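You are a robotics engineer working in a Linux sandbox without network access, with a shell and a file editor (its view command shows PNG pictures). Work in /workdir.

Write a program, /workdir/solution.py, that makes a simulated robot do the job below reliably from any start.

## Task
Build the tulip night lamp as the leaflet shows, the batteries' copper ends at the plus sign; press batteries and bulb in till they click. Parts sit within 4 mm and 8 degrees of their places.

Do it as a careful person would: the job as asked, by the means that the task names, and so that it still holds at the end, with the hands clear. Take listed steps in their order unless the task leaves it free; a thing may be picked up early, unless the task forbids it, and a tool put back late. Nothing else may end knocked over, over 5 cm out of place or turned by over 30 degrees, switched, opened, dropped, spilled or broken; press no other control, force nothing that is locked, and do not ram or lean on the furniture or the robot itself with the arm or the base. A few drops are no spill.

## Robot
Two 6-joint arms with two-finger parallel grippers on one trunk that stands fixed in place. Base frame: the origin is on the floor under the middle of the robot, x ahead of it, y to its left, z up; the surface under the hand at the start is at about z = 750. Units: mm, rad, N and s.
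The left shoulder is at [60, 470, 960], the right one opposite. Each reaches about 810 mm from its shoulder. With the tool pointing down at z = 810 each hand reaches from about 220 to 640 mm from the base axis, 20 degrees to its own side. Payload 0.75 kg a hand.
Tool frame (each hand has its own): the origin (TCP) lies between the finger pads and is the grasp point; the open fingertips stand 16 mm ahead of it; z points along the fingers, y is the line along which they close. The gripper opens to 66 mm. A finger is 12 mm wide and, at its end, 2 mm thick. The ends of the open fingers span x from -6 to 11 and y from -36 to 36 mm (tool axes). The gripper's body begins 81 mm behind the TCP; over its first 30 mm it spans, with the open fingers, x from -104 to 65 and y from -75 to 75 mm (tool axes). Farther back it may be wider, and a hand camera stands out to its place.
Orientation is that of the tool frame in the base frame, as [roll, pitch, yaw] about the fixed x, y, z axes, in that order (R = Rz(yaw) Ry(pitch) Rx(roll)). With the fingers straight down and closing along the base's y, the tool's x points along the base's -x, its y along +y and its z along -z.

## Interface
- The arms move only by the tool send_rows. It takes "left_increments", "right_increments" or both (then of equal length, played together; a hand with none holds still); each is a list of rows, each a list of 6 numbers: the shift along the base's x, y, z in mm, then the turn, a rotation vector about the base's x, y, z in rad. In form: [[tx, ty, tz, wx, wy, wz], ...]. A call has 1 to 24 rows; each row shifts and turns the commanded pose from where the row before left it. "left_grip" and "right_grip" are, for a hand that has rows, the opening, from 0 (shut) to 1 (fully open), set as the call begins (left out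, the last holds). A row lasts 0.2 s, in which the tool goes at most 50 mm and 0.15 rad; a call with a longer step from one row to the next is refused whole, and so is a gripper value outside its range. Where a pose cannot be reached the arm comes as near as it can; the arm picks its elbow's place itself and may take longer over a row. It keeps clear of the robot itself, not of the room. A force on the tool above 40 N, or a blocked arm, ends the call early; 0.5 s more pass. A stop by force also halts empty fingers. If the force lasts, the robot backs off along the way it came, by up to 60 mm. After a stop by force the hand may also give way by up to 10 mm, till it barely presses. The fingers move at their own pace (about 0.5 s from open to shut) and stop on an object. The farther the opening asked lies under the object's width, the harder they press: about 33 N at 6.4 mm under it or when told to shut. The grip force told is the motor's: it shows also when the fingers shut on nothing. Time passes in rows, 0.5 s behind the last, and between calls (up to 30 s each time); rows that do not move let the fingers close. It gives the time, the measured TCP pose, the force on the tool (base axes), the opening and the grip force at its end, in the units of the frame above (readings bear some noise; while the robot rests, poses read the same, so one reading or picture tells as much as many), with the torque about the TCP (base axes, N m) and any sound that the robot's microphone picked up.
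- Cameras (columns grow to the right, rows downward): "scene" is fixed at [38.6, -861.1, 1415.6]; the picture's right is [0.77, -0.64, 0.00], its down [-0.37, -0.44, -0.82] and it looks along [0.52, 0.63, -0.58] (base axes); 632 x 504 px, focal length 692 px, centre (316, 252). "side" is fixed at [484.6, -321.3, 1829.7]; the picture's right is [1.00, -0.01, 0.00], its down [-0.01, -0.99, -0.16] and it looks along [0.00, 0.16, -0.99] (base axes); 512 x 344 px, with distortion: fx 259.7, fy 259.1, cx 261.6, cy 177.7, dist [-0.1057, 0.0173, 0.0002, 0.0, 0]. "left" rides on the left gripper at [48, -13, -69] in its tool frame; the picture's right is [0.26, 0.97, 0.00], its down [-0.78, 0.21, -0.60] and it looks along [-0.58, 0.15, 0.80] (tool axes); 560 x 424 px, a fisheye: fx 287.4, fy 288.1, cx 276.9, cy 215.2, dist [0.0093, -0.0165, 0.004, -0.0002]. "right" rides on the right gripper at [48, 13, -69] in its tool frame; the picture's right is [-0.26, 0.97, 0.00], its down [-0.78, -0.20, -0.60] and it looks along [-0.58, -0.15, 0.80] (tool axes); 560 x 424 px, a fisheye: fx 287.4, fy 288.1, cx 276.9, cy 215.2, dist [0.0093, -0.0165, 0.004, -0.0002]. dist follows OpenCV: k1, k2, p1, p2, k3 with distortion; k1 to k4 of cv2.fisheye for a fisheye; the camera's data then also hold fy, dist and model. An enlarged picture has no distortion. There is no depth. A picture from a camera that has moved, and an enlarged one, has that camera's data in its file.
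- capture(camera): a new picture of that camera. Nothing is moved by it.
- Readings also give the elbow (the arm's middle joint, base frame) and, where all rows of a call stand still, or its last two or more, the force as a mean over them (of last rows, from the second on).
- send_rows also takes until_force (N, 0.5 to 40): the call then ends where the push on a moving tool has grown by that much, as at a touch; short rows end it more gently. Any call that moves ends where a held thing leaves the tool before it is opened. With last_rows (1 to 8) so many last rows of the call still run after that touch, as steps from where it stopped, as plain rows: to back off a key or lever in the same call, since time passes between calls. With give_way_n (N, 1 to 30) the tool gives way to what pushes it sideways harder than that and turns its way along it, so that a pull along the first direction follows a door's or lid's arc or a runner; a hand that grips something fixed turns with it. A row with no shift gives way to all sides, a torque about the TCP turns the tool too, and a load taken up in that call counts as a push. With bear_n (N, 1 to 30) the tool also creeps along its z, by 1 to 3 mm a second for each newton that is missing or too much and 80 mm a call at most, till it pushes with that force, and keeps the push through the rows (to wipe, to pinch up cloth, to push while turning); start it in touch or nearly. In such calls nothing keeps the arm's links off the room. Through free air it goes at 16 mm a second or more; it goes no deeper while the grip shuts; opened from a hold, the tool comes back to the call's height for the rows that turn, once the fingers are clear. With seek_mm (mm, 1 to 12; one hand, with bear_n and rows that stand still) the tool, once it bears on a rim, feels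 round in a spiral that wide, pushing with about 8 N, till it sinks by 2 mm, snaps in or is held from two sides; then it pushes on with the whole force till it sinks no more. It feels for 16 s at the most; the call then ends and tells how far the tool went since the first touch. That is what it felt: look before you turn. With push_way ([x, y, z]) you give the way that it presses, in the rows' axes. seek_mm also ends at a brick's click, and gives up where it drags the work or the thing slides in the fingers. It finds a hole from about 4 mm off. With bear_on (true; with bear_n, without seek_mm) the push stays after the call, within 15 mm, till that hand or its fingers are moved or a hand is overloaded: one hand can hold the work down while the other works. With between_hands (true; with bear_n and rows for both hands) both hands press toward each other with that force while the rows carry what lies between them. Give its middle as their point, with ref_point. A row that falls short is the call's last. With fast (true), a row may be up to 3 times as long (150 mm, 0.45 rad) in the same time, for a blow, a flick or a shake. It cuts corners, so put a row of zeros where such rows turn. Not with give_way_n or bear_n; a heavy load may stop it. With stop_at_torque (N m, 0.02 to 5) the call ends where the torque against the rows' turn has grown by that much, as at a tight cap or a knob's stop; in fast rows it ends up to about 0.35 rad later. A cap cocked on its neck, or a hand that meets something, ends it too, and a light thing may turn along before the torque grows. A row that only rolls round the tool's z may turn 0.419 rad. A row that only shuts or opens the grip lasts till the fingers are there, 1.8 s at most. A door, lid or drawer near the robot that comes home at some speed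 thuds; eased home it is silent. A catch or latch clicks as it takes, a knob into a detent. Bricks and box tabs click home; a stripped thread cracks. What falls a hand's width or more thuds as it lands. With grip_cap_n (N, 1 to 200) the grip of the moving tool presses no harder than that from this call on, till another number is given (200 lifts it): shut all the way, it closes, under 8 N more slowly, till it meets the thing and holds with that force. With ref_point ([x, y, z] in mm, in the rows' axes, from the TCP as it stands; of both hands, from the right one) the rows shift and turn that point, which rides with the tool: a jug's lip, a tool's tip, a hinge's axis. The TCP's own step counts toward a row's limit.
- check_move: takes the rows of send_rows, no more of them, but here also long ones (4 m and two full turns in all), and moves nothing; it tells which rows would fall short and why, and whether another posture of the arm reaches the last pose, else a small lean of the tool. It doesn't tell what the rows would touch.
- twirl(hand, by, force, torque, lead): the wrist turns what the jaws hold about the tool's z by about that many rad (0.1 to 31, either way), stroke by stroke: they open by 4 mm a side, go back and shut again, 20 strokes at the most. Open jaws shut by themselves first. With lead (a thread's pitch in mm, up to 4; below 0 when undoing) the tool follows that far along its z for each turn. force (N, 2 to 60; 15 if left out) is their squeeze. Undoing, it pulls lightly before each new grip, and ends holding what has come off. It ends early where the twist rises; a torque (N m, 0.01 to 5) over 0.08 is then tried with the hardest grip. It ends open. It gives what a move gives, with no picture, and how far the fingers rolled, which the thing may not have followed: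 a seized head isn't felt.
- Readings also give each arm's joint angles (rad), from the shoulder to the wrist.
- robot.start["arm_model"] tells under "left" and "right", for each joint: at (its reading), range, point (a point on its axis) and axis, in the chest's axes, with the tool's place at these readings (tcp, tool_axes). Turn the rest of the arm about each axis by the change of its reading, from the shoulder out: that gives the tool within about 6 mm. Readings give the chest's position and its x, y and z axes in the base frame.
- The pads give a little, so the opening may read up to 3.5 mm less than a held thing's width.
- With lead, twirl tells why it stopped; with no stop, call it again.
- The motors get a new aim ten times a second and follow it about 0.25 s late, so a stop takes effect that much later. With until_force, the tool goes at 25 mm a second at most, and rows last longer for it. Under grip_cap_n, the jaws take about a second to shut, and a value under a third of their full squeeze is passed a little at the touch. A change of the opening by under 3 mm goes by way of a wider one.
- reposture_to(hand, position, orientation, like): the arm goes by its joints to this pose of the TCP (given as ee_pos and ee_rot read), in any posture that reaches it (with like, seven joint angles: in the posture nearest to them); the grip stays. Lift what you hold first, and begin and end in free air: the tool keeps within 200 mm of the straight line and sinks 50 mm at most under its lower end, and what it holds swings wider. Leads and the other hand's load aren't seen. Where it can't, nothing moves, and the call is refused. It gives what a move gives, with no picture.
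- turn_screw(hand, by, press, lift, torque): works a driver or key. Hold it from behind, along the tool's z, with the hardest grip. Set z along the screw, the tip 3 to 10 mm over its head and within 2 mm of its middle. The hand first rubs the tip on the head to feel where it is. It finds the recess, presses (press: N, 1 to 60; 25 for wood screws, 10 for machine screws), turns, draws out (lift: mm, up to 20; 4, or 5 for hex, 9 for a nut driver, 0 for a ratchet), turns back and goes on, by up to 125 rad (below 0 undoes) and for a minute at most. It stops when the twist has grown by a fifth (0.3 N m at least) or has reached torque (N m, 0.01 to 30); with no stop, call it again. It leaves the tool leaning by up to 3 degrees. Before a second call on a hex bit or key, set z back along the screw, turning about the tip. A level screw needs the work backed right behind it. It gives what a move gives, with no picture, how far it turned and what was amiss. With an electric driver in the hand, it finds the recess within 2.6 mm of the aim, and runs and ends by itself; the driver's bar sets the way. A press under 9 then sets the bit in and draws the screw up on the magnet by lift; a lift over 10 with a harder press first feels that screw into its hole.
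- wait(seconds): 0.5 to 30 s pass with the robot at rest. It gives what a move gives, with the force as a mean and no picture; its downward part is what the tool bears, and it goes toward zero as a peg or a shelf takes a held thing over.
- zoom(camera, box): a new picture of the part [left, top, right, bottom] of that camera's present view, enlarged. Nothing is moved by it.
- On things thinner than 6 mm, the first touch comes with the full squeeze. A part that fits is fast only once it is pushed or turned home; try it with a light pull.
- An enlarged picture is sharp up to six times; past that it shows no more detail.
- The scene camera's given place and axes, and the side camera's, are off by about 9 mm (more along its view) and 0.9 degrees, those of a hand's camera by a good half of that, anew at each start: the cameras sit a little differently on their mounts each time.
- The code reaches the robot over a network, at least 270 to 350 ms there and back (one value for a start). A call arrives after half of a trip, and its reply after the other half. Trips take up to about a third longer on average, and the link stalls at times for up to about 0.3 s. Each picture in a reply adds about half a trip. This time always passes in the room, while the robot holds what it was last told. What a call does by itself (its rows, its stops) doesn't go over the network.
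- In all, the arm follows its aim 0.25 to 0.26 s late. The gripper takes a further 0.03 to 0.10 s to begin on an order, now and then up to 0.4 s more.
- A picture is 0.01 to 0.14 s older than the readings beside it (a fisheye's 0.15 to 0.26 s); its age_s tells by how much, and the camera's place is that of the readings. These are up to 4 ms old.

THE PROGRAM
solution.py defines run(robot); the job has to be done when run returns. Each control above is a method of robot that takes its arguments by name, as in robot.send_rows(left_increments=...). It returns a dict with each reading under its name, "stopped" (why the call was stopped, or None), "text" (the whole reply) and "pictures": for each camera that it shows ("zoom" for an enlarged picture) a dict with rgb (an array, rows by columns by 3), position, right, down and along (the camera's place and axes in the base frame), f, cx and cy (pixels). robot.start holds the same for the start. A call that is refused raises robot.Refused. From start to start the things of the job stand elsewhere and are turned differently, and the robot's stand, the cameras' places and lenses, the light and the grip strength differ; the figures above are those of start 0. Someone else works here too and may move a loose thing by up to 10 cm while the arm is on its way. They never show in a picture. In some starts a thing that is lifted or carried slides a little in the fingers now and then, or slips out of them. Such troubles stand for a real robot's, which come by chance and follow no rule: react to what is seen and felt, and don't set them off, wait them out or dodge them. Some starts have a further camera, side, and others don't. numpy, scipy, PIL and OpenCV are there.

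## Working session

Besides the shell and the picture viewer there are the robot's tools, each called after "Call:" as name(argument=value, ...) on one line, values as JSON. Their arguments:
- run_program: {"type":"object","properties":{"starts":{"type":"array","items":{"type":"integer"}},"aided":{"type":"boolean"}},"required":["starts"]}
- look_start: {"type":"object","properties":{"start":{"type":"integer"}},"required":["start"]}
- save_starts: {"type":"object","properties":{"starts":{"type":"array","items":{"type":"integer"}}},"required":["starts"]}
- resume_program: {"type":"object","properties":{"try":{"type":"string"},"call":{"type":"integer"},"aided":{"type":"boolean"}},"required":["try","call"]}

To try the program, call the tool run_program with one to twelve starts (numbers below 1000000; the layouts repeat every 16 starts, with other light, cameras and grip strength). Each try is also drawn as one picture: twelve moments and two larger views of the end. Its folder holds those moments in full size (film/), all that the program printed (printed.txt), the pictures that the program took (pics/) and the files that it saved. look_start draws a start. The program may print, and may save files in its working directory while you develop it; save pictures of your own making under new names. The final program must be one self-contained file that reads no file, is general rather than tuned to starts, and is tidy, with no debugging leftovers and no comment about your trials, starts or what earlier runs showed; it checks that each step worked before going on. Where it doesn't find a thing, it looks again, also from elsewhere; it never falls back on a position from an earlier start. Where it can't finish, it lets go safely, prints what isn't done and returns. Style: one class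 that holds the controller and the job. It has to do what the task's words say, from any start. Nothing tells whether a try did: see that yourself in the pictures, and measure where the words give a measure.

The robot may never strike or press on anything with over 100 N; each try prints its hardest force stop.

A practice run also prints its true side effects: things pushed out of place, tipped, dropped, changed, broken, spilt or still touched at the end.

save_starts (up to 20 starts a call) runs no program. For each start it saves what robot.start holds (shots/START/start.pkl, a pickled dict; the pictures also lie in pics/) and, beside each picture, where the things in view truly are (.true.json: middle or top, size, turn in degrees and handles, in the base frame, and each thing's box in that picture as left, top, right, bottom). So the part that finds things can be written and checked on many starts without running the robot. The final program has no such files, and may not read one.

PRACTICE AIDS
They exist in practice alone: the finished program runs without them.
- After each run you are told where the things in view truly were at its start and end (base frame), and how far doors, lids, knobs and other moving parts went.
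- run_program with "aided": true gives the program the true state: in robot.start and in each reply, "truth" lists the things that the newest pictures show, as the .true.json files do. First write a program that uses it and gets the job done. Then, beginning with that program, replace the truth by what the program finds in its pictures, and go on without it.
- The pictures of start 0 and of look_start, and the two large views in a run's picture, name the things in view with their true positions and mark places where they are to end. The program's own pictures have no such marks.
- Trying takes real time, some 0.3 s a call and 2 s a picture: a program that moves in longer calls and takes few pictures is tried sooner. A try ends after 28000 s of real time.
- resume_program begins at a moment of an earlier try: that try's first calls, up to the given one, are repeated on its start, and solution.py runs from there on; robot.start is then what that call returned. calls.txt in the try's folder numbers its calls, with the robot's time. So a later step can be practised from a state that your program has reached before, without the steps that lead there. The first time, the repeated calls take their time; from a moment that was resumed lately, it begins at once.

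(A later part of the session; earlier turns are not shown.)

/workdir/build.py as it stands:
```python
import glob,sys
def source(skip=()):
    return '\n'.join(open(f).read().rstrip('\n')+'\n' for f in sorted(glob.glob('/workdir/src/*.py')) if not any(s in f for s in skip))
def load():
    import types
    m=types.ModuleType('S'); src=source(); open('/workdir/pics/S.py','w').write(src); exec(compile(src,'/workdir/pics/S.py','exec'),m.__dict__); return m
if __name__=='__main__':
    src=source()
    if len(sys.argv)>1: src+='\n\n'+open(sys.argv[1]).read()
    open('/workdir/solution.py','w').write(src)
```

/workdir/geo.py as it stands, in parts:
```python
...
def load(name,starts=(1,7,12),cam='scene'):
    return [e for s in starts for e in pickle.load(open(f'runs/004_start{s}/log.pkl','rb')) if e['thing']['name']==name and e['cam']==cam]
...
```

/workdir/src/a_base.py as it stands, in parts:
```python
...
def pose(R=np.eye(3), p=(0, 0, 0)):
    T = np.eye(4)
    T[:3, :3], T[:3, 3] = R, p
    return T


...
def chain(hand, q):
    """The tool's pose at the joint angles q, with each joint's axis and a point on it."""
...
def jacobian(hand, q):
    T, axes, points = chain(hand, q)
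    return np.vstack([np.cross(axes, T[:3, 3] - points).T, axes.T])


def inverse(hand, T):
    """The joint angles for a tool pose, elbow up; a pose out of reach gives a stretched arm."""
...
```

```bash
cd /workdir && cat src/b_solid.py src/d_vision.py dev.py
```

```text
# ---------------------------------------------------------------- solids and their outlines


def piece(kind, outline, T, height=0., merges=False):
    """A polygon [(a, b, colour of the side that follows)], anticlockwise, turned or drawn along z."""
    corners = np.array([p[:2] for p in outline], float)
    low = corners.min(0) - 1
    grid = np.zeros((((corners.max(0) + 1 - low) * 5).astype(int) + 1)[::-1], np.uint8)
    cv2.fillPoly(grid, [np.round((corners - low) * 80).astype(np.int32)], 1, shift=4)
    grid = cv2.erode(grid, np.ones((3, 3), np.uint8))
    if kind == 'lathe' and corners[:, 0].min() == 0:
        grid[:, :7] = grid[:, 7:8]
    sides = np.roll(corners, -1, 0) - corners
    along = unit(sides)
    return Record(kind=kind, corners=corners, colours=[p[2] for p in outline], T=T, back=inv(T), height=height,
                  merges=merges, grid=grid, low=low, lengths=np.linalg.norm(sides, axis=1), along=along,
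                  normals=along[:, ::-1] * (1, -1))


def lathe(profile, T=np.eye(4), merges=False):
    return piece('lathe', profile, T, merges=merges)


def prism(outline, colour, height, T=np.eye(4), merges=True):
    return piece('prism', [(a, b, colour) for a, b in outline], T, height, merges)


def box(low, high, colour, merges=True):
    (x0, y0, z0), (x1, y1, z1) = np.minimum(low, high), np.maximum(low, high)
    return prism([(x0, y0), (x1, y0), (x1, y1), (x0, y1)], colour, z1 - z0, pose(p=Z * z0), merges)


def inside(part, points):
    p = apply(part.back, points)
    flat = np.stack([np.hypot(p[..., 0], p[..., 1]), p[..., 2]], -1) if part.kind == 'lathe' else p[..., :2]
    cell = np.clip(((flat - part.low) * 5 + .5).astype(int), 0, np.array(part.grid.shape[::-1]) - 1)
    hit = part.grid[cell[..., 1], cell[..., 0]] > 0
    return hit if part.kind == 'lathe' else hit & (p[..., 2] > .1) & (p[..., 2] < part.height - .1)


def spread(a, b, step):
    n = max(1, int(round(np.linalg.norm(b - a) / step)))
    return a + (b - a) * ((np.arange(n) + .5) / n)[:, None]


def turned(v, a):
    return np.stack([v[..., 0] * np.cos(a), v[..., 0] * np.sin(a), v[..., 1] + 0 * a], -1)


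def lathe_edges(part, eye, step):
    """Yields points, tangents, outward directions and the inner colour of the edges facing the eye."""
    for i, (r, z) in enumerate(part.corners):
        before, after = part.colours[i - 1], part.colours[i]
        if r > 0 and (before or after):
            n = max(16, int(2 * np.pi * r / step))
            a = np.arange(n) * 2 * np.pi / n
            points, tangents = turned(part.corners[i], a), turned(X[:2], a + np.pi / 2)
            rays = unit(eye - points)
            f0, f1 = ((turned(part.normals[k], a) * rays).sum(1) for k in (i - 1, i))
            convex = part.along[i - 1] @ part.normals[i] > 0
            crease = (f0 > .1) & (f1 > .1) & (before != after) & bool(before and after)
            for keep, way, colour in (((f0 > 0) & (f1 <= 0) & convex | crease, part.along[i - 1], before),
                                      ((f1 > 0) & (f0 <= 0) & convex, -part.along[i], after)):
                if colour:
                    yield points[keep], tangents[keep], turned(way, a)[keep], colour
        nr, nz = part.normals[i]
        cosine = (nr * r - nz * (eye[2] - z)) / (nr * np.hypot(eye[0], eye[1]) + 1e-9)
        if after and nr > .05 and abs(cosine) < 1:
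            flat = spread(part.corners[i], part.corners[i] + part.along[i] * part.lengths[i], step)
            for side in (-1, 1):
                a = np.full(len(flat), np.arctan2(eye[1], eye[0]) + side * np.arccos(cosine))
                yield turned(flat, a), turned(part.along[i], a), turned(part.normals[i], a), after


def prism_edges(part, eye, step):
    facing = ((eye[:2] - part.corners) * part.normals).sum(1) > 0
    caps = ((0., eye[2] < 0, -Z), (part.height, eye[2] > part.height, Z))
    for i, corner in enumerate(part.corners):
        a, along, out = np.r_[corner, 0], np.r_[part.along[i], 0], np.r_[part.normals[i], 0]
        lines = [(a + Z * z, a + Z * z + along * part.lengths[i], along, out if seen else normal)
                 for z, seen, normal in caps if seen != facing[i]]
        if facing[i] != facing[i - 1] and part.height > 1:
            lines.append((a, a + Z * part.height, Z, -along if facing[i] else np.r_[part.along[i - 1], 0]))
        for start, end, tangent, way in lines if part.colours[i] else ():
            points = spread(start, end, step)
            yield points, np.tile(tangent, (len(points), 1)), np.tile(way, (len(points), 1)), part.colours[i]


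def outline(shape, eye, others=()):
    """The edges of a shape that can be seen from the eye, past the others [(shape, its pose)]."""
    found = []
    for part in shape.pieces:
        trace = lathe_edges if part.kind == 'lathe' else prism_edges
        for points, tangents, ways, colour in trace(part, apply(part.back, eye), shape.step):
            R = part.T[:3, :3].T
            found.append((apply(part.T, points), tangents @ R, ways @ R, np.full(len(points), colour, 'U8'),
                          np.full(len(points), part.merges)))
    points, tangents, ways, colours, merges = (np.concatenate(column) for column in zip(*found))
    rays = unit(eye - points)
    ways = unit(np.cross(rays, tangents)) * np.sign((np.cross(rays, tangents) * ways).sum(1))[:, None]
    steps = np.geomspace(.8, shape.depth, 32)[None, :, None]
    ahead = (points + .1 * ways)[:, None] + rays[:, None] * steps
    behind = (points + .5 * ways)[:, None] - rays[:, None] * (steps - .8)
    keep = np.ones(len(points), bool)
    for part in shape.pieces:
        keep[keep] = ~inside(part, ahead[keep]).any(1)
        alike = keep & merges & np.isin(colours, [c for c in part.colours if c]) & part.merges
        keep[alike] = ~inside(part, behind[alike]).any(1)
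    steps = np.geomspace(1.5, 160, 48)[None, :, None]
    for other, T in others:
        ahead = apply(inv(T), points[:, None] + rays[:, None] * steps)
        for part in other.pieces:
            keep[keep] = ~inside(part, ahead[keep]).any(1)
    return points[keep], tangents[keep], ways[keep], colours[keep]


# ---------------------------------------------------------------- pictures


def ramp(x, zero, one):
    return np.clip((x - zero) / (one - zero), 0, 1)


def band(x, a, b, c, d):
    return ramp(x, a, b) * ramp(x, d, c)


COLOURS = {
    'wood': lambda h, s, v: band(h, 14, 22, 42, 52) * ramp(s, .22, .36) * ramp(v, .08, .16),
    'black': lambda h, s, v: ramp(s, .42, .25) * ramp(v, .5, .35),
    'red': lambda h, s, v: band(h, -20, -10, 8, 16) * ramp(s, .45, .6) * ramp(v, .12, .2),
    'green': lambda h, s, v: band(h, 75, 90, 130, 145) * ramp(s, .2, .32) * ramp(v, .05, .1),
    'stem': lambda h, s, v: band(h, 112, 128, 165, 178) * ramp(s, .2, .35) * ramp(v, .04, .09),
    'hole': lambda h, s, v: ramp(v, .2, .1),
    'teal': lambda h, s, v: band(h, 162, 174, 198, 210) * ramp(s, .22, .38) * ramp(v, .06, .12),
    'copper': lambda h, s, v: band(h, 0, 8, 23, 29) * ramp(s, .42, .58) * ramp(v, .12, .22),
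    'pink': lambda h, s, v: band(h, -48, -38, -14, -4) * ramp(s, .18, .3) * ramp(v, .1, .2),
    'gold': lambda h, s, v: band(h, 28, 36, 55, 68) * ramp(s, .35, .5) * ramp(v, .12, .22),
    'cream': lambda h, s, v: band(h, 36, 43, 65, 85) * band(s, .05, .12, .4, .55) * ramp(v, .25, .42),
    'white': lambda h, s, v: ramp(s, .2, .1) * ramp(v, .25, .42),
    'any': lambda h, s, v: .6 + 0 * v,
}


def member(colour, rgb):
    """How well each pixel fits a colour's name, from 0 to 1."""
    h, s, v = cv2.split(cv2.cvtColor(rgb.astype(np.float32) / 255, cv2.COLOR_RGB2HSV))
    return COLOURS[colour](np.where(h > 270, h - 360, h), s, v).astype(np.float32)


def lens_of(picture):
    return Record(f=np.array([picture['f'], picture.get('fy', picture['f'])]),
                  centre=np.array([picture['cx'], picture['cy']]), size=np.array(picture['rgb'].shape[1::-1]),
                  k=np.array(picture['dist']) if picture.get('model') == 'fisheye' else None)


def camera_of(picture):
    u, _, vt = np.linalg.svd(np.array([picture[axis] for axis in ('right', 'down', 'along')]).T)
    return pose(u @ vt, picture['position'])


def bend(k, t):
    return t * (1 + t ** 2 * (k[0] + t ** 2 * (k[1] + t ** 2 * (k[2] + t ** 2 * k[3]))))


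def project(lens, points):
    """Pixels of points given in the camera's axes."""
    flat, depth = points[..., :2], points[..., 2:]
    if lens.k is None:
        return flat / np.maximum(depth, 1e-3) * lens.f + lens.centre
    r = np.linalg.norm(flat, axis=-1, keepdims=True) + 1e-9
    return flat / r * bend(lens.k, np.arctan2(r, depth)) * lens.f + lens.centre


def pixels_of(view, points):
    return project(view.lens, apply(inv(view.T), points))


def rays_of(view, pixels):
    """Directions of sight, in the base frame."""
    flat = (np.asarray(pixels, float) - view.lens.centre) / view.lens.f
    r = np.linalg.norm(flat, axis=-1, keepdims=True) + 1e-9
    t = np.arctan(r) if view.lens.k is None else r - (bend(view.lens.k, r) - r)
    return np.concatenate([flat / r * np.sin(t), np.cos(t)], -1) @ view.T[:3, :3].T


def on_level(view, pixels, z):
    rays = rays_of(view, pixels)
    return view.T[:3, 3] + rays * (z - view.T[2, 3]) / np.minimum(rays[..., 2:], -1e-3)


def sample(image, pixels, outside=None):
    at = np.asarray(pixels, np.float32)
    border = dict(borderMode=cv2.BORDER_REPLICATE) if outside is None else dict(borderValue=outside)
    return cv2.remap(image, at[..., 0], at[..., 1], cv2.INTER_LINEAR, **border)


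def covered(view, pixels):
    """Whether pixels lie outside the picture or behind the fingers."""
    return sample(view.mask, pixels, 1.) > .3


# ---------------------------------------------------------------- fitting a shape to pictures


def find_edges(view, shape, T, reach, others):
    """For each point of the shape's outline, the likeliest edge within reach pixels across it."""
    seen = inv(view.T) @ T
    points, tangents, ways, colours = outline(shape, inv(seen)[:3, 3], [(s, inv(T) @ P) for s, P in others])
    pixels = project(view.lens, apply(seen, points))
    keep = ~covered(view, pixels[None])[0] if len(points) else np.zeros(0, bool)
    if keep.sum() < 8:
        return None
    points, tangents, ways, colours, pixels = (a[keep] for a in (points, tangents, ways, colours, pixels))
    across = unit(project(view.lens, apply(seen, points + .05 * tangents)) - pixels)[:, ::-1] * (1, -1)
    across *= np.sign(((project(view.lens, apply(seen, points + .05 * ways)) - pixels) * across).sum(1))[:, None]
    offsets = np.arange(-int(2 * reach) - 7, int(2 * reach) + 8) / 2
    tone = sample(view.tone, pixels[:, None] + across[:, None] * offsets[None, :, None])
    fits = np.zeros(tone.shape[:2], np.float32)
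    for colour in set(colours):
        fits[colours == colour] = member(colour, tone[colours == colour])
    slope = np.linalg.norm(tone[:, 7:-3] - tone[:, 3:-7], axis=2)
    worth = (slope / (slope + 12) * fits[:, :-10] * (1 - .7 * fits[:, 10:]))[:, 1:-1]
    worth *= (slope[:, 1:-1] >= slope[:, :-2]) & (slope[:, 1:-1] > slope[:, 2:])
    offsets = offsets[6:-6]
    best, row = np.argmax(worth * np.exp(-.7 * (offsets / reach) ** 2), 1), np.arange(len(points))
    a, b, c = (slope[row, best + i] for i in range(3))
    offset = offsets[best] + np.clip(.25 * (a - c) / np.minimum(a - 2 * b + c, -1e-6), -.25, .25)
    return Record(points=points, across=across, colours=colours, worth=worth[row, best],
                  targets=pixels + across * offset[:, None])


def misfit(view, edges, T):
    """The edges' distances from the outline, and how these change with the shape's pose."""
    seen = inv(view.T) @ T
    pixels = project(view.lens, apply(seen, edges.points))
    moved = project(view.lens, apply(seen, edges.points + .01 * np.eye(3)[:, None]))
    G = ((moved - pixels) * edges.across).sum(2).T / .01
    return ((edges.targets - pixels) * edges.across).sum(1), np.hstack([G, np.cross(edges.points, G)])


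def fit(views, shape, T, reaches, spreads, around=None, others=(), play=0.):
    """The shape's pose that best explains the edges in the views.

    The pose is drawn toward the pose around, which is trusted to the six spreads along and about its own
    axes. Each camera may be off sideways by play, and along its view by some more.
    """
    around = T if around is None else around
    trust = np.diag(1 / np.asarray(spreads, float) ** 2)
    slips = [np.zeros(3) for _ in views]
    for reach in reaches:
        found = [find_edges(v, shape, shifted(T, slip), reach, others) for v, slip in zip(views, slips)]
        for width in (.5, .3, .2):
            off = inv(around) @ T
            B = np.kron(np.eye(2), off[:3, :3])
            seen, pull, parts = np.zeros((6, 6)), -B.T @ trust @ untwist(off), {}
            for i, (view, edges) in enumerate(zip(views, found)):
                if edges is None:
                    continue
                r, J = misfit(view, edges, shifted(T, slips[i]))
                w = np.minimum(3 * edges.worth, 1) / (1 + (r / max(.7, reach * width)) ** 2) ** 2
                edges.good = (abs(r) < 1.3) & (edges.worth > .07)
                w /= max(1, reach / 2) ** 2 * shape.doubt
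                H, b = J.T @ (J * w[:, None]), J.T @ (w * (r + J[:, :3] @ T[:3, :3].T @ slips[i]))
                if play:
                    sight = apply(inv(T), view.T[:3, 3])
                    loose = play ** 2 * np.eye(3) + .008 ** 2 * np.outer(sight, sight)
                    gain = np.linalg.inv(H[:3, :3] + np.linalg.inv(loose))
                    parts[i] = gain @ b[:3], gain @ H[:3]
                    H, b = H - H[:, :3] @ parts[i][1], b - H[:, :3] @ parts[i][0]
                seen, pull = seen + H, pull + b
            step = np.linalg.solve(seen + B.T @ trust @ B, pull)
            for i, (start, rate) in parts.items():
                slips[i] = T[:3, :3] @ (start - rate @ step)
            T = T @ twist(step)
    shares = [0. if e is None else e.good.mean() for e in found]
    counts = [0 if e is None else int(e.good.sum()) for e in found]
    return Record(T=T, shares=shares, share=shares[0], count=counts[0], seen=seen, edges=found)


def likeness(view, shape, poses, width):
    """How well the shape's colours fill its outline, for many poses that look much alike."""
    seen = inv(view.T) @ np.asarray(poses)
    points, _, ways, colours = outline(shape, inv(seen[len(seen) // 2])[:3, 3])
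    pick = slice(None, None, max(1, len(points) // 120))
    points, ways, colours = points[pick], ways[pick], colours[pick]
    blur = max(.6, width / 2 * view.lens.f[0] / np.linalg.norm(seen[len(seen) // 2, :3, 3]))
    total = np.zeros(len(seen))
    for colour in set(colours):
        image = cv2.GaussianBlur(member(colour, view.tone) * (1 - view.mask), (0, 0), blur)
        for sign in (1, -1):
            at = (points - sign * width * ways)[colours == colour]
            pixels = project(view.lens, np.einsum('kij,nj->kni', seen[:, :3, :3], at) + seen[:, None, :3, 3])
            total += sign * sample(image, pixels, 0.).sum(1)
    return total / max(1, len(points))

import build, pickle, numpy as np, cv2, time, sys
from PIL import Image
S=build.load(); globals().update({k:v for k,v in S.__dict__.items() if not k.startswith('__')})
np.set_printoptions(precision=2,suppress=True,linewidth=200,legacy='1.25')
def mkview(p,mask=None,T=None):
    m=np.zeros(p['rgb'].shape[:2],np.float32) if mask is None else mask.astype(np.float32)
    return Record(lens=lens_of(p),T=camera_of(p) if T is None else T,tone=cv2.GaussianBlur(p['rgb'].astype(np.float32),(0,0),.6),mask=m,rgb=p['rgb'])
def draw(v,edges,T=None,k=1,crop=None):
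    im=cv2.resize((255*(np.clip(v.tone,0,255)/255)**.8).astype(np.uint8),None,fx=k,fy=k,interpolation=cv2.INTER_CUBIC)
    if edges is None: return im
    uv=pixels_of(v,apply(T,edges.points))
    for p,g in zip(uv,edges.good): cv2.circle(im,tuple(int(round(x)) for x in (p+.5)*k-.5),1,(0,255,255) if g else (255,0,0),-1)
    if crop:
        c=((uv.min(0)+uv.max(0))/2*k); r=max(np.ptp(uv,axis=0).max()*k*.6,30)
        im=cv2.warpAffine(im,np.array([[crop/2/r,0,crop/2-c[0]*crop/2/r],[0,crop/2/r,crop/2-c[1]*crop/2/r]]),(crop,crop),flags=cv2.INTER_AREA)
    return im
def sheet(ims,cols,name='pics/m.png'):
    h=max(i.shape[0] for i in ims); w=max(i.shape[1] for i in ims); M=np.zeros(((len(ims)+cols-1)//cols*h,cols*w,3),np.uint8)
    for k,i in enumerate(ims): M[k//cols*h:k//cols*h+i.shape[0],k%cols*w:k%cols*w+i.shape[1]]=i
    Image.fromarray(M).save(name)
def tune(make,par,free,cases,spreads,rounds=3,reaches=(3,2,2),minshare=.6):
    """cases: list of [views,T]; refines parameters of make(**par)"""
    from scipy.spatial import cKDTree
    for it in range(rounds):
        shape=make(**par); alts=[make(**{**par,k:par[k]+.02}) for k in free]; H=np.eye(len(free))*.5; b=np.zeros(len(free)); sh=[]
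        for c in cases:
            f=fit(c[0],shape,c[1],reaches,spreads); c[1]=f.T; sh.append(f.share)
            Hc=np.zeros((6+len(free),)*2); bc=np.zeros(6+len(free)); Hc[:6,:6]=np.diag(1/np.array(spreads,float)**2)
            for v,e,s in zip(c[0],f.edges,f.shares):
                if e is None or s<minshare: continue
                r,J=misfit(v,e,f.T); eye=apply(inv(f.T),v.T[:3,3]); cols=[]
                for a in alts:
                    P=outline(a,eye)[0]; d,i=cKDTree(P).query(e.points); cols.append(((P[i]-e.points)*J[:,:3]).sum(1)/.02*(d<.1))
                J=np.c_[J,np.array(cols).T]; w=np.minimum(3*e.worth,1)/(1+r**2)**2; Hc+=J.T@(J*w[:,None]); bc+=J.T@(w*r)
            g=Hc[6:,:6]@np.linalg.inv(Hc[:6,:6]); H+=Hc[6:,6:]-g@Hc[:6,6:]; b+=bc[6:]-g@bc[:6]
        x=np.linalg.solve(H,b)
        for k,d in zip(free,x): par[k]=round(par[k]+float(np.clip(d,-1,1)),2)
        print('share %.2f'%np.mean(sh),{k:par[k] for k in free})
    return par
```

```bash
cd /workdir && cat t1.py && cat solution.py && cat a2.py && cat a1.py && cat mont.py geo.py && python3 -c "
import json;d=json.load(open('shots/0/pics/000_scene.true.json'));print(json.dumps(d)[:2500])"; ls shots/0 shots/0/pics runs
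```

```text
from dev import *
def make(fl=10,hy=21.5,sw=4,st=11.5,wi=26.5,wo=29,ww=7.5,wt=24,c0=17.5,c1=22.5,ci=7.5,co=9.5,ct=21,px=35,py=0.5,pa=5.5,pb=2,zo=41,ri=57.5,zi=41,zb=0.01):
    P=[lathe([(0,zb,None),(66,zb,'wood'),(66,zo,'wood'),(64,43,'wood'),(ri+2,43,'wood'),(ri,zi,'wood'),(ri,30,None),(52.5,30,None),(52.5,fl,None),(0,fl,None)])]
    for y in (-hy,hy):
        P.append(box((-wi,y-sw,fl),(wi,y+sw,st),'black'))
        for s in (-1,1):
            P.append(box((s*wi,y-ww,fl),(s*wo,y+ww,wt),'black'))
            P+=[box((s*c0,y+t*ci,fl),(s*c1,y+t*co,ct),'black') for t in (-1,1)]
    arm=np.array([(pa,-pb),(pa,pb),(pb,pb)]); P.append(prism(np.vstack([arm@rot(Z*k*np.pi/2)[:2,:2].T for k in range(4)])+(px,py),'red',.2,pose(p=Z*fl)))
    return Record(pieces=P,step=2.,depth=130,doubt=1)
import inspect
par={k:v.default for k,v in inspect.signature(make).parameters.items()}
cases=[]
for e in pickle.load(open('pics/foot_es.pkl','rb')):
    v=mkview(e['pic']); T=pose(rot(Z*np.radians(e['thing']['yaw'])),e['o']); cases.append([[v],T])
L=pickle.load(open('runs/003_start0/log.pkl','rb'))
mask=np.zeros((424,560),np.uint8); cv2.fillPoly(mask,[np.array([(190,172),(198,215),(170,424),(0,424),(0,255),(80,245)]),np.array([(345,128),(560,150),(560,424),(420,424),(345,185)])],1)
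for s in (4,11):
    D=pickle.load(open(f'runs/005_start{s}/log.pkl','rb')); O=pickle.load(open(f'pics/fits{s}.pkl','rb'))
    for e,o in list(zip(D['log'],O))[:40:2]:
        if o['score']>.85: v=mkview(e['pic'],mask); cases.append([[v],v.T@o['Tc']])
print(len(cases)); t0=time.time()
sp=[30]*3+[.1]*3
par=tune(make,par,[k for k in par],cases,sp,2,(5,3,2),.4)
par=tune(make,par,[k for k in par],cases,sp,3,(3,2),.5); print(time.time()-t0)
m=make(**par); ims=[]
for c in cases[:2]+cases[5:6]:
    f=fit(c[0],m,c[1],(2,),sp); ims.append(draw(c[0][0],f.edges[0],f.T,2 if len(ims)<2 else 4,640))
sheet(ims,3)
import sys; sys.path.insert(0,'/workdir')
from kin import *
import pickle
class T:
    def __init__(s,robot):
        s.r=robot; s.last=robot.start; s.log=[]; s.moves=[]
        s.cmd={h:readT(s.last,h) for h in SIDE}
    def goq(s,h,q,still=0):
        q0=ik(h,s.cmd[h]); Ts=None
        n=1
        while True:
            Ts=[s.cmd[h]]+[fk(h,q0+(q-q0)*k/n) for k in range(1,n+1)]
            rows=[list(b[:3,3]-a[:3,3])+list(rotvec(b[:3,:3]@a[:3,:3].T)) for a,b in zip(Ts,Ts[1:])]
            r=np.array(rows)
            if np.linalg.norm(r[:,:3],axis=1).max()<35 and np.linalg.norm(r[:,3:],axis=1).max()<0.14: break
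            n+=1
        rows+=[[0]*6]*still
        for i in range(0,len(rows),24):
            s.last=s.r.send_rows(**{h+'_increments':rows[i:i+24]})
            if s.last['stopped']: print('STOP',s.last['stopped'])
        s.cmd[h]=Ts[-1]
        s.moves.append(dict(h=h,cmd=s.cmd[h],read={k:v for k,v in s.last.items() if k not in('pictures','truth','text')}))
    def pic(s,h,tag):
        r=s.r.capture(camera=h)
        s.log.append(dict(h=h,tag=tag,pic=r['pictures'][h],read={k:v for k,v in s.last.items() if k!='pictures'},cmd=s.cmd[h]))
def run(robot):
    t=T(robot); rng=np.random.default_rng(1)
    foot=[x for x in robot.start['truth'] if x['name']=='wooden lamp foot'][0]; c=np.array(foot['centre'])
    t.goq('left',ik('left',pose(DOWN,[300,400,1050])))
    h='right'; k=0
    t.goq(h,ik(h,pose(DOWN,[c[0]-30,c[1]-30,1000])))
    while k<36:
        yaw=rng.uniform(-2.2,3.8) if k%2 else rng.uniform(0,1.8); tilt=rng.uniform(-0.2,0.6) if k%2 else rng.uniform(0.3,1.0)
        R=rz(yaw)@ry(-tilt)@rx(rng.uniform(-.15,.15))@DOWN
        v=np.array([-0.25,-0.1,0.96])
        cam=c-R@v*rng.uniform(190,300); p=cam-R@np.array([48,13,-69.])
        P=pose(R,p); q=ik(h,P)
        if q is None or q[4]<0.3 or q[4]>2.1 or abs(q[5])>2.9 or abs(q[3])>2.3 or q[2]<0.6 or q[2]>2.7 or p[2]<890 or p[0]>480 or p[1]<-420 or p[0]<200: continue
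        ql=ik(h,t.cmd[h])
        if min(fk(h,ql+(q-ql)*u)[2,3] for u in np.linspace(0,1,9))<885: continue
        t.goq(h,q,2); t.pic(h,'far'); k+=1
    q=ik(h,pose(rz(0.8)@DOWN,[c[0]-5,c[1]-5,850])); t.goq(h,ik(h,pose(rz(0.8)@DOWN,[c[0]-5,c[1]-5,930]))); t.goq(h,q,2); t.pic(h,'step')
    for j in range(6):
        for d in (0.03,0.0,-0.03,0.0):
            t.goq(h,q+np.eye(6)[j]*d*(2 if j>2 else 1),2); t.pic(h,'step')
    pickle.dump(dict(log=t.log,moves=t.moves,truth=robot.start['truth']),open('log.pkl','wb'))
from vis0 import *
from scipy.optimize import least_squares
import sys
np.set_printoptions(precision=2,suppress=True,linewidth=200)
def se3(x): return pose(rot(x[3:]),x[:3])
def grav(h,q):
    T,a,p=chain(h,q); w=p[3]; e=p[2]
    masses=[((p[1]+e)/2,0.8,1),((e+w)/2,0.8,2),(w+T[:3,2]*80-T[:3,0]*15,0.9,5)]
    return np.array([sum(m*a[j]@np.cross(c-p[j],-UP)*9.81e-3 for c,m,k in masses if k>=j) for j in range(6)])
for s in (4,11):
    O=[o for o in pickle.load(open(f'pics/fits{s}.pkl','rb')) if o['score']>0.82]
    for o in O:
        o['Tr']=readT(o['read'],'right'); o['q']=ik('right',o['Tr']); o['X']=inv(o['Tr'])@o['cam']; o['g']=grav('right',o['q'])
    X=pose(Rotation.from_matrix([o['X'][:3,:3] for o in O]).mean().as_matrix(),np.mean([o['X'][:3,3] for o in O],0))
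    print(len(O),'mount',X[:3].round(4).tolist(), np.std([o['X'][:3,3] for o in O],0))
    def errs(x,mode):
        R=[]
        for o in O:
            dq=x[:6]+(x[18:24]*o['g'] if mode>0 else 0)+(x[24:30]*np.tanh(o['g']/0.05) if mode>1 else 0)
            C=fk('right',o['q']+dq)@X@se3(x[6:12]); E=inv(o['Tc'])@inv(C)@o['F']@se3(x[12:18])
            E=pose(p=(0,0,-35))@E@pose(p=(0,0,35))
            R.append(np.r_[E[:3,3],np.degrees(rotvec(E[:3,:3]))])
        return np.array(R)
    sg=np.r_[[.1]*6,[5]*3,[.012]*3,[.3,.3,.1,.0005,.0005,.005],[.05]*6,[.02]*6]
    for mode in (0,1,2):
        x=least_squares(lambda x:np.r_[(errs(x*sg,mode)/[.5,.5,.5,.4,.4,.6]).ravel(),x],np.zeros(30),loss='soft_l1').x*sg
        e=errs(x,mode); print('mode',mode,'dq deg',np.degrees(x[:6]),'mount',x[6:9],np.degrees(x[9:12]),'\n   c',np.degrees(x[18:24]),'bl',np.degrees(x[24:30]),'rms',e.std(0))
    if s==4: print(np.c_[e,[o['g'] for o in O]][-26:])
from vis0 import *
from scipy.optimize import least_squares
np.set_printoptions(precision=1,suppress=True,linewidth=200)
for s in (4,11):
    D=pickle.load(open(f'runs/005_start{s}/log.pkl','rb'))
    M=[m for m in D['moves'][1:]]
    Q=np.array([ik('right',readT(m['read'],'right')) for m in M]); S=np.diff(Q,axis=0); Q=Q[1:]; M=M[1:]
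    ok=np.array(['right_mean force' in m['read'] for m in M])
    def U(x): return np.array([ik('right',pose(m['cmd'][:3,:3]@rot(x[3:6]),m['cmd'][:3,3]+x[:3]*1000)) for m in M])-Q
    def res(x): return ((U(x)-np.sign(S)*x[6:12])*(abs(S)>0.015)).ravel()
    x=least_squares(res,np.zeros(12)+1e-4,loss='soft_l1',f_scale=0.003).x
    print('off',x[:6]*1000,'b',x[6:]*1000); u=U(x)
    TAU=np.array([np.vstack([jac('right',q)[:3]/1000,jac('right',q)[3:]]).T@np.r_[m['read']['right_force'],m['read']['right_wrist_torque']] for q,m in zip(Q,M)])
    for j in range(6):
        a=u[S[:,j]>0.015,j]*1000; b=u[S[:,j]<-0.015,j]*1000
        k=np.polyfit(u[:,j],TAU[:,j],1)
        print(s,j,'pos %.1f+-%.1f neg %.1f+-%.1f'%(a.mean(),a.std(),b.mean(),b.std()),'kp %.1f off %.2f res %.3f'%(k[0],k[1],np.std(np.polyval(k,u[:,j])-TAU[:,j])),'tau pos %.2f+-%.2f neg %.2f'%(TAU[S[:,j]>0.015,j].mean(),TAU[S[:,j]>0.015,j].std(),TAU[S[:,j]<-0.015,j].mean()))
    if s==4:
        for i in list(range(8))+list(range(len(M)-24,len(M))): print(S[i]*1000,u[i]*1000,np.round(TAU[i],2).tolist())
import sys
from PIL import Image, ImageDraw
out=sys.argv[1]; cols=int(sys.argv[2]); sc=float(sys.argv[3]); fs=sys.argv[4:]
ims=[Image.open(f).convert('RGB') for f in fs]
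w=int(max(i.width for i in ims)*sc); h=int(max(i.height for i in ims)*sc)
rows=(len(ims)+cols-1)//cols
M=Image.new('RGB',(w*cols,h*rows))
for k,(i,f) in enumerate(zip(ims,fs)):
    i=i.resize((int(i.width*sc),int(i.height*sc)),Image.LANCZOS)
    ImageDraw.Draw(i).text((3,3),f.split('/')[-1][:-4],fill=(255,255,0))
    M.paste(i,((k%cols)*w,(k//cols)*h))
M.save(out)
import numpy as np, cv2, pickle
from scipy.spatial.transform import Rotation as Rot
from scipy.optimize import minimize
from scipy.ndimage import map_coordinates, gaussian_filter
from PIL import Image
def pproj(p,X):
    d=np.asarray(X,float)-p['position']; z=d@p['along']
    return np.stack([p['cx']+p['f']*(d@p['right'])/z,p['cy']+p['f']*(d@p['down'])/z],-1)
def grad(p,s=0.8):
    a=np.sqrt(p['rgb'].astype(float))
    gx=np.stack([gaussian_filter(a[...,c],s,order=(0,1)) for c in range(3)],-1)
    gy=np.stack([gaussian_filter(a[...,c],s,order=(1,0)) for c in range(3)],-1)
    return gx,gy
def along(g,uv,n):
    v=np.stack([map_coordinates(g[0][...,c],[uv[:,1],uv[:,0]],order=1)*n[:,0]+map_coordinates(g[1][...,c],[uv[:,1],uv[:,0]],order=1)*n[:,1] for c in range(3)],-1)
    return np.linalg.norm(v,axis=1)
def circ(p,o,r,z,th):
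    X=o+np.stack([r*np.cos(th),r*np.sin(th),z+0*th],-1); T=np.stack([-np.sin(th),np.cos(th),0*th],-1)
    uv=pproj(p,X); t=pproj(p,X+0.01*T)-uv; t/=np.linalg.norm(t,axis=1)[:,None]
    return uv,np.stack([t[:,1],-t[:,0]],-1)
def load(name,starts=(1,7,12),cam='scene'):
    return [e for s in starts for e in pickle.load(open(f'runs/004_start{s}/log.pkl','rb')) if e['thing']['name']==name and e['cam']==cam]
def align(e,circles,base):
    p=e['pic']; o=np.array([*e['thing']['centre'][:2],base]); az=np.arctan2(*(p['position']-o)[[1,0]])
    def score(x,g):
        oo=o+x[0]*p['right']+x[1]*p['down']+x[2]*p['along']
        return -sum(np.sqrt(along(g,*circ(p,oo,r,z,az+np.linspace(a,b,90)))).mean() for r,z,a,b in circles)
    g=grad(p,3)
    best=min(((score((a,b,0),g),a,b) for a in np.arange(-34,35,1.5) for b in np.arange(-34,35,1.5)))
    x=np.array([best[1],best[2],0.])
    for s in (2.5,1.2,0.7):
        g=grad(p,s); x=minimize(score,x,args=(g,),method='Nelder-Mead',options=dict(initial_simplex=x+np.vstack([np.zeros(3),np.diag([.5,.5,8])]))).x
    e['o']=o+x[0]*p['right']+x[1]*p['down']+x[2]*p['along']; e['g']=g; e['az']=az
    print('align',x)
def hough(es,rs,zs,a,b):
    H=np.zeros((len(zs),len(rs)))
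    for e in es:
        for i,z in enumerate(zs):
            for j,r in enumerate(rs):
                H[i,j]+=np.median(along(e['g'],*circ(e['pic'],e['o'],r,z,e['az']+np.linspace(a,b,60))))**.5
    return H
def rect(p,o,ex,ey,xr,yr,k=6):
    xs=np.arange(xr[0],xr[1],1/k); ys=np.arange(yr[1],yr[0],-1/k)
    X=o+xs[None,:,None]*ex+ys[:,None,None]*ey
    uv=pproj(p,X).astype(np.float32)
    im=cv2.remap(p['rgb'],uv[...,0],uv[...,1],cv2.INTER_CUBIC)
    im=(255*(im/255.)**0.7).astype(np.uint8)
    for x in range(int(np.ceil(xr[0]/5))*5,int(xr[1]),5):
        for y in range(int(np.ceil(yr[0]/5))*5,int(yr[1]),5):
            u,v=int(round((x-xr[0])*k)),int(round((yr[1]-y)*k))
            cv2.drawMarker(im,(u,v),(0,255,255) if x%10==0 and y%10==0 else (0,140,255),cv2.MARKER_CROSS,3,1)
        if x%10==0: cv2.putText(im,str(x),(int((x-xr[0])*k)-6,10),0,0.35,(255,255,0))
    for y in range(int(np.ceil(yr[0]/10))*10,int(yr[1]),10): cv2.putText(im,str(y),(0,int((yr[1]-y)*k)+3),0,0.35,(255,255,0))
    return im
def peaks(H,rs,zs,n=10):
    from scipy.ndimage import maximum_filter
    m=(H==maximum_filter(H,5)); idx=np.argwhere(m); idx=sorted(idx,key=lambda ij:-H[tuple(ij)])[:n]
    return [(round(rs[j],2),round(zs[i],2),round(H[i,j],2)) for i,j in idx]
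{"time_s": 0.0, "things": [{"name": "wooden lamp foot", "centre": [574.0, -199.0, 771.0], "size": [132.0, 132.0, 43.0], "yaw": -176.0, "tilt": 0, "foot_top_z": [750.0, 793.0], "box": [268, 251, 353, 322]}, {"name": "green moss deck", "centre": [432.0, -387.0, 770.0], "size": [112.0, 112.0, 25.0], "yaw": -43.0, "tilt": 0, "foot_top_z": [758.0, 783.0], "box": [275, 369, 361, 435]}, {"name": "pink chenille tulip", "centre": [469.0, 109.0, 810.0], "size": [26.0, 26.0, 105.0], "yaw": -85.0, "tilt": 3, "foot_top_z": [757.0, 864.0], "box": [143, 181, 157, 226]}, {"name": "pink chenille tulip", "centre": [476.0, 34.0, 810.0], "size": [26.0, 26.0, 105.0], "yaw": -85.0, "tilt": 3, "foot_top_z": [757.0, 864.0], "box": [168, 196, 183, 243]}, {"name": "pink chenille tulip", "centre": [483.0, -40.0, 810.0], "size": [26.0, 26.0, 105.0], "yaw": -85.0, "tilt": 3, "foot_top_z": [757.0, 864.0], "box": [196, 213, 212, 261]}, {"name": "clear dome", "centre": [485.0, -574.0, 842.0], "size": [111.0, 111.0, 168.0], "yaw": -80.0, "tilt": 0, "foot_top_z": [758.0, 925.0], "box": [407, 364, 515, 504]}, {"name": "pink bow ring", "centre": [578.0, -63.0, 757.0], "size": [44.0, 35.0, 15.0], "yaw": 49.0, "tilt": 0, "foot_top_z": [750.0, 765.0], "box": [252, 244, 274, 262]}, {"name": "teal battery", "centre": [376.0, 168.0, 757.0], "size": [50.0, 14.0, 14.0], "yaw": 165.0, "tilt": 0, "foot_top_z": [750.0, 764.0], "box": [79, 232, 109, 246]}, {"name": "teal battery", "centre": [416.0, -211.0, 757.0], "size": [50.0, 14.0, 14.0], "yaw": 26.0, "tilt": 0, "foot_top_z": [750.0, 764.0], "box": [219, 326, 244, 353]}, {"name": "plug-in bulb", "centre": [341.0, -239.0, 757.0], "size": [16.0, 16.0, 46.0], "yaw": 136.0, "tilt": 85, "foot_top_z": [746.0, 768.0], "box": [192, 359, 206, 387]}, {"name": "tulip board",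 "centre": [434.0, 30.0, 764.0], "size": [240.0, 170.0, 28.0], "yaw": -85.0, "tilt": 0, "foot_top_z": [750.0, 778.0], "box": [80, 217, 245, 319]}, {"name": "green floral tape roll", "centre": [610.0, 295.0, 756.0], "size": [62.0, 62.0, 12.0], "yaw": -90.0, "tilt": 0, "foot_top_z": [750.0, 762.0], "box": [157, 164, 188, 183]}]}
runs:
002_start0
003_start0
004_start1
004_start12
004_start7
005_start11
005_start4

shots/0:
pics
start.pkl

shots/0/pics:
000_left.json
000_left.png
000_left.true.json
000_right.json
000_right.png
000_right.true.json
000_scene.json
000_scene.png
000_scene.true.json
000_side.json
000_side.png
000_side.true.json
```

View /workdir/start0/pics/000_scene.png

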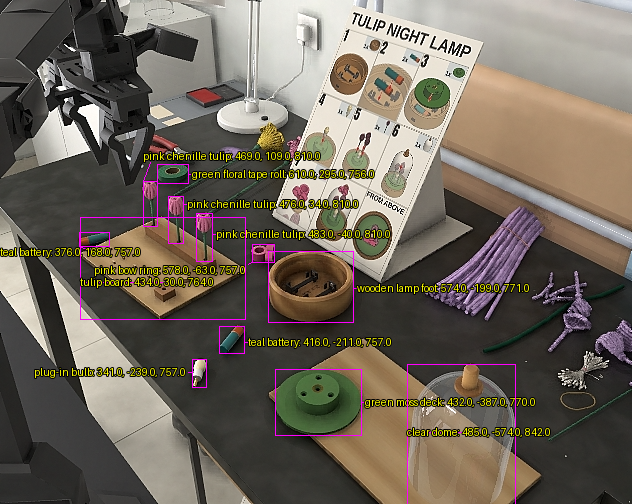

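View /workdir/start0/pics/000_right.png

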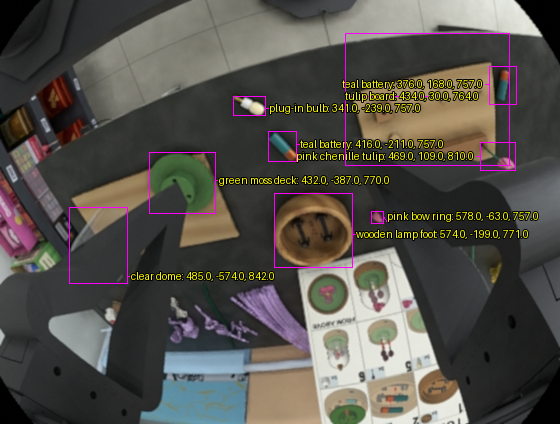

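```bash
cd /workdir && cat > a3.py <<'EOF'
from dev import *
np.set_printoptions(precision=1,suppress=True,linewidth=200)
def rd(r,h): return pose(Rotation.from_euler('xyz',r[h+'_ee_rot']).as_matrix(),r[h+'_ee_pos'])
def grav(h,q):
    T,a,p=chain(h,q); w=p[3]; e=p[2]
    masses=[((p[1]+e)/2,0.8,1),((e+w)/2,0.8,2),(w+T[:3,2]*80-T[:3,0]*15,0.9,5)]
    return np.array([sum(m*a[j]@np.cross(c-p[j],-Z)*9.81e-3 for c,m,k in masses if k>=j) for j in range(6)])
for s in (4,11):
    D=pickle.load(open(f'runs/005_start{s}/log.pkl','rb'))
    M=D['moves'][1:]
    Q=np.array([inverse('right',rd(m['read'],'right')) for m in M]); S_=np.diff(Q,axis=0); Q=Q[1:]; M=M[1:]
    def U(x): return np.array([inverse('right',pose(m['cmd'][:3,:3]@rot(x[3:6]),m['cmd'][:3,3]+x[:3]*1000)) for m in M])-Q
    G=np.array([grav('right',q) for q in Q]); big=abs(S_)>0.02
    def res(x): return ((U(x)-np.sign(S_)*(x[6:12]+x[12:18]*abs(G))-x[18:24]*G)*big).ravel()
    x=least_squares(lambda x:np.r_[res(x),x*1e-2],np.zeros(24)+1e-4,loss='soft_l1',f_scale=0.002).x
    print('off',x[:6]*1000,'\nb',x[6:12]*1000,'b/G',x[12:18]*1000,'sag/G',x[18:]*1000,'\nrms',res(x).reshape(-1,6).std(0)*1000,'G mean',abs(G).mean(0),G.std(0)); u=U(x)
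    TAU=np.array([(jacobian('right',q)*np.r_[[1e-3]*3,[1]*3][:,None]).T@np.r_[m['read']['right_force'],m['read']['right_wrist_torque']] for q,m in zip(Q,M)])
    for j in range(6):
        k=np.polyfit(u[:,j],TAU[:,j],1); print(j,'kp %.1f off %.2f res %.3f -> %.1f mrad'%(k[0],k[1],np.std(np.polyval(k,u[:,j])-TAU[:,j]),1000*np.std(np.polyval(k,u[:,j])-TAU[:,j])/k[0]))
    if s==4:
        for i in range(len(M)-24,len(M)): print(S_[i]*1000,u[i]*1000)
print(M[-1]['read'].keys())
EOF
python3 a3.py; ls runs/003_start0/pics | head -80 | tr '\n' ' '
```

```text
off [ -0.9  -0.3   7.5 -11.  -15.2   1.4] 
b [ 3.1 10.6 -2.   3.7  4.9  3.4] b/G [-0.   1.3  2.5 -7.9 -7.3 45.9] sag/G [ -0.   -3.5  -1.3 -14.6 -12.2  16.5] 
rms [1.7 2.1 2.2 3.9 2.7 4.9] G mean [0.  5.6 3.4 0.1 0.2 0. ] [0.  1.6 0.2 0.2 0.2 0. ]
0 kp -10.1 off -0.05 res 0.316 -> -31.2 mrad
1 kp -4.3 off 0.05 res 0.533 -> -123.6 mrad
2 kp -203.3 off -0.73 res 0.749 -> -3.7 mrad
3 kp 1.2 off -0.02 res 0.144 -> 116.7 mrad
4 kp 77.1 off 0.16 res 0.646 -> 8.4 mrad
5 kp -0.7 off -0.00 res 0.025 -> -37.9 mrad
[30.   5.1  2.9 -5.2 -2.3  8.9] [ 2.5 -6.  -2.6  0.8 -2.8 -0.8]
[-25.9   1.9  -2.2   0.2   1.3  -0. ] [-1.6 -7.9 -0.4  0.6 -4.1 -0.9]
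[-28.6   0.1   0.7  -2.6  -1.4   0.9] [-3.  -8.  -1.   3.2 -2.7 -1.8]
[23.5  0.5  2.1  1.6 -0.8 -1.4] [ 3.5 -8.4 -3.2  1.6 -1.9 -0.3]
[ 2.2 26.5 -0.3 -2.2  0.4  3.4] [ 1.3 -5.5 -1.9  3.7 -2.7 -3.7]
[-0.5  0.5  0.   2.4 -0.8 -1.9] [  1.8 -35.4  -2.9   1.4  -1.5  -1.8]
[  1.  -26.7   1.    1.8  -2.9  -0.1] [  0.8 -38.2  -4.9  -0.4   1.8  -1.8]
[-0.5 -1.   0.  -0.   1.  -0.5] [ 1.4 -7.7 -3.9 -0.5  0.4 -1.3]
[ 0.2  0.1 26.4 -2.4 -0.9  1.5] [ 1.2 -8.5 -0.1  1.8  1.7 -2.8]
[  0.5   0.8 -16.4   0.9   1.3   1. ] [  0.7  -8.6 -13.9   1.    0.   -3.8]
[ -0.8   1.2 -32.3   3.8   0.3  -4. ] [  1.5  -9.2 -11.9  -2.7  -0.6   0.2]
[ 0.1 -0.2 18.4 -1.3  0.2  0.9] [ 1.4 -9.7  0.1 -1.5 -0.4 -0.7]
[-0.7  0.6  0.5 52.9  1.5 -2.4] [  2.3 -10.3  -0.1   4.9  -2.2   3.1]
[  0.8  -0.3   0.6 -48.7  -0.4  -1.9] [  1.2 -10.   -1.   -5.7  -1.5   3.6]
[ -1.1  -0.5   1.7 -62.7  -3.1   0.8] [ 2.  -9.6 -3.1 -2.3  1.8  1.4]
[ 1.4  0.6 -0.4 50.5  3.2  4.6] [  0.9 -10.2  -2.4   6.4  -1.6  -1.8]
[-0.7  1.  -0.4  7.9 55.1 -3. ] [  1.6 -11.6  -2.2  -2.1   3.9   2.1]
[ -0.3   0.5   0.6   3.9 -53.1  -4.9] [  1.9 -11.7  -2.5  -5.5  -3.6   6.1]
[ -0.5   0.3   0.3  -1.5 -56.1   1.5] [  2.3 -11.5  -2.7  -3.3  -8.1   3.6]
[ 0.7 -0.4  1.1 -2.4 47.1  2.8] [  1.7 -11.6  -3.9  -1.6   5.4   1.7]
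[ 0.1 -0.3  1.4 -0.2 -0.6 57.2] [  2.1 -11.5  -4.9  -2.6   5.3   5.8]
[ -0.   -0.1   0.9   0.4  -0.3 -55.3] [  1.7 -11.1  -6.2  -1.8   6.3  -0.2]
[  0.6   1.5  -1.6  -2.    1.9 -56.2] [  0.6 -12.3  -5.1   1.4   5.2  -5.1]
[ 0.2 -0.3  0.8 -0.1 -0.  56.2] [  0.9 -12.3  -5.5   0.3   4.5  -0.1]
off [ -0.2   0.8   4.1  -7.  -13.6   2.3] 
b [ 3.   5.7 12.3  2.8  4.2  2.7] b/G [ -0.    1.7  -1.2   0.2 -12.1  16.7] sag/G [  0.   -3.2  -1.9  -8.6 -17.   14. ] 
rms [2.2 2.1 2.7 2.8 2.6 4.4] G mean [0.  4.5 3.2 0.2 0.1 0. ] [0.  1.5 0.2 0.2 0.2 0. ]
0 kp -9.8 off -0.08 res 0.304 -> -31.0 mrad
1 kp -1.8 off -0.01 res 0.493 -> -281.6 mrad
2 kp -172.7 off -0.78 res 0.712 -> -4.1 mrad
3 kp 8.0 off 0.02 res 0.178 -> 22.1 mrad
4 kp 70.2 off 0.10 res 0.646 -> 9.2 mrad
5 kp -0.8 off 0.00 res 0.028 -> -33.1 mrad
dict_keys(['stopped', 'clock', 'left_ee_pos', 'left_ee_rot', 'left_force', 'left_mean force', 'left_wrist_torque', 'left_finger_gap', 'left_grip_force', 'left_joint angles', 'left_elbow', 'right_ee_pos', 'right_ee_rot', 'right_force', 'right_mean force', 'right_wrist_torque', 'right_finger_gap', 'right_grip_force', 'right_joint angles', 'right_elbow', "right joints allow a turn about the tool's z of", 'chest position', 'chest axes'])
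000_left.json 000_left.png 000_right.json 000_right.png 000_scene.json 000_scene.png 000_side.json 000_side.png 004_right.json 004_right.png 009_right.json 009_right.png 010_zoom.json 010_zoom.png 060_right.json 060_right.png 061_zoom.json 061_zoom.png 064_right.json 064_right.png 065_zoom.json 065_zoom.png 067_right.json 067_right.png 068_zoom.json 068_zoom.png 
```

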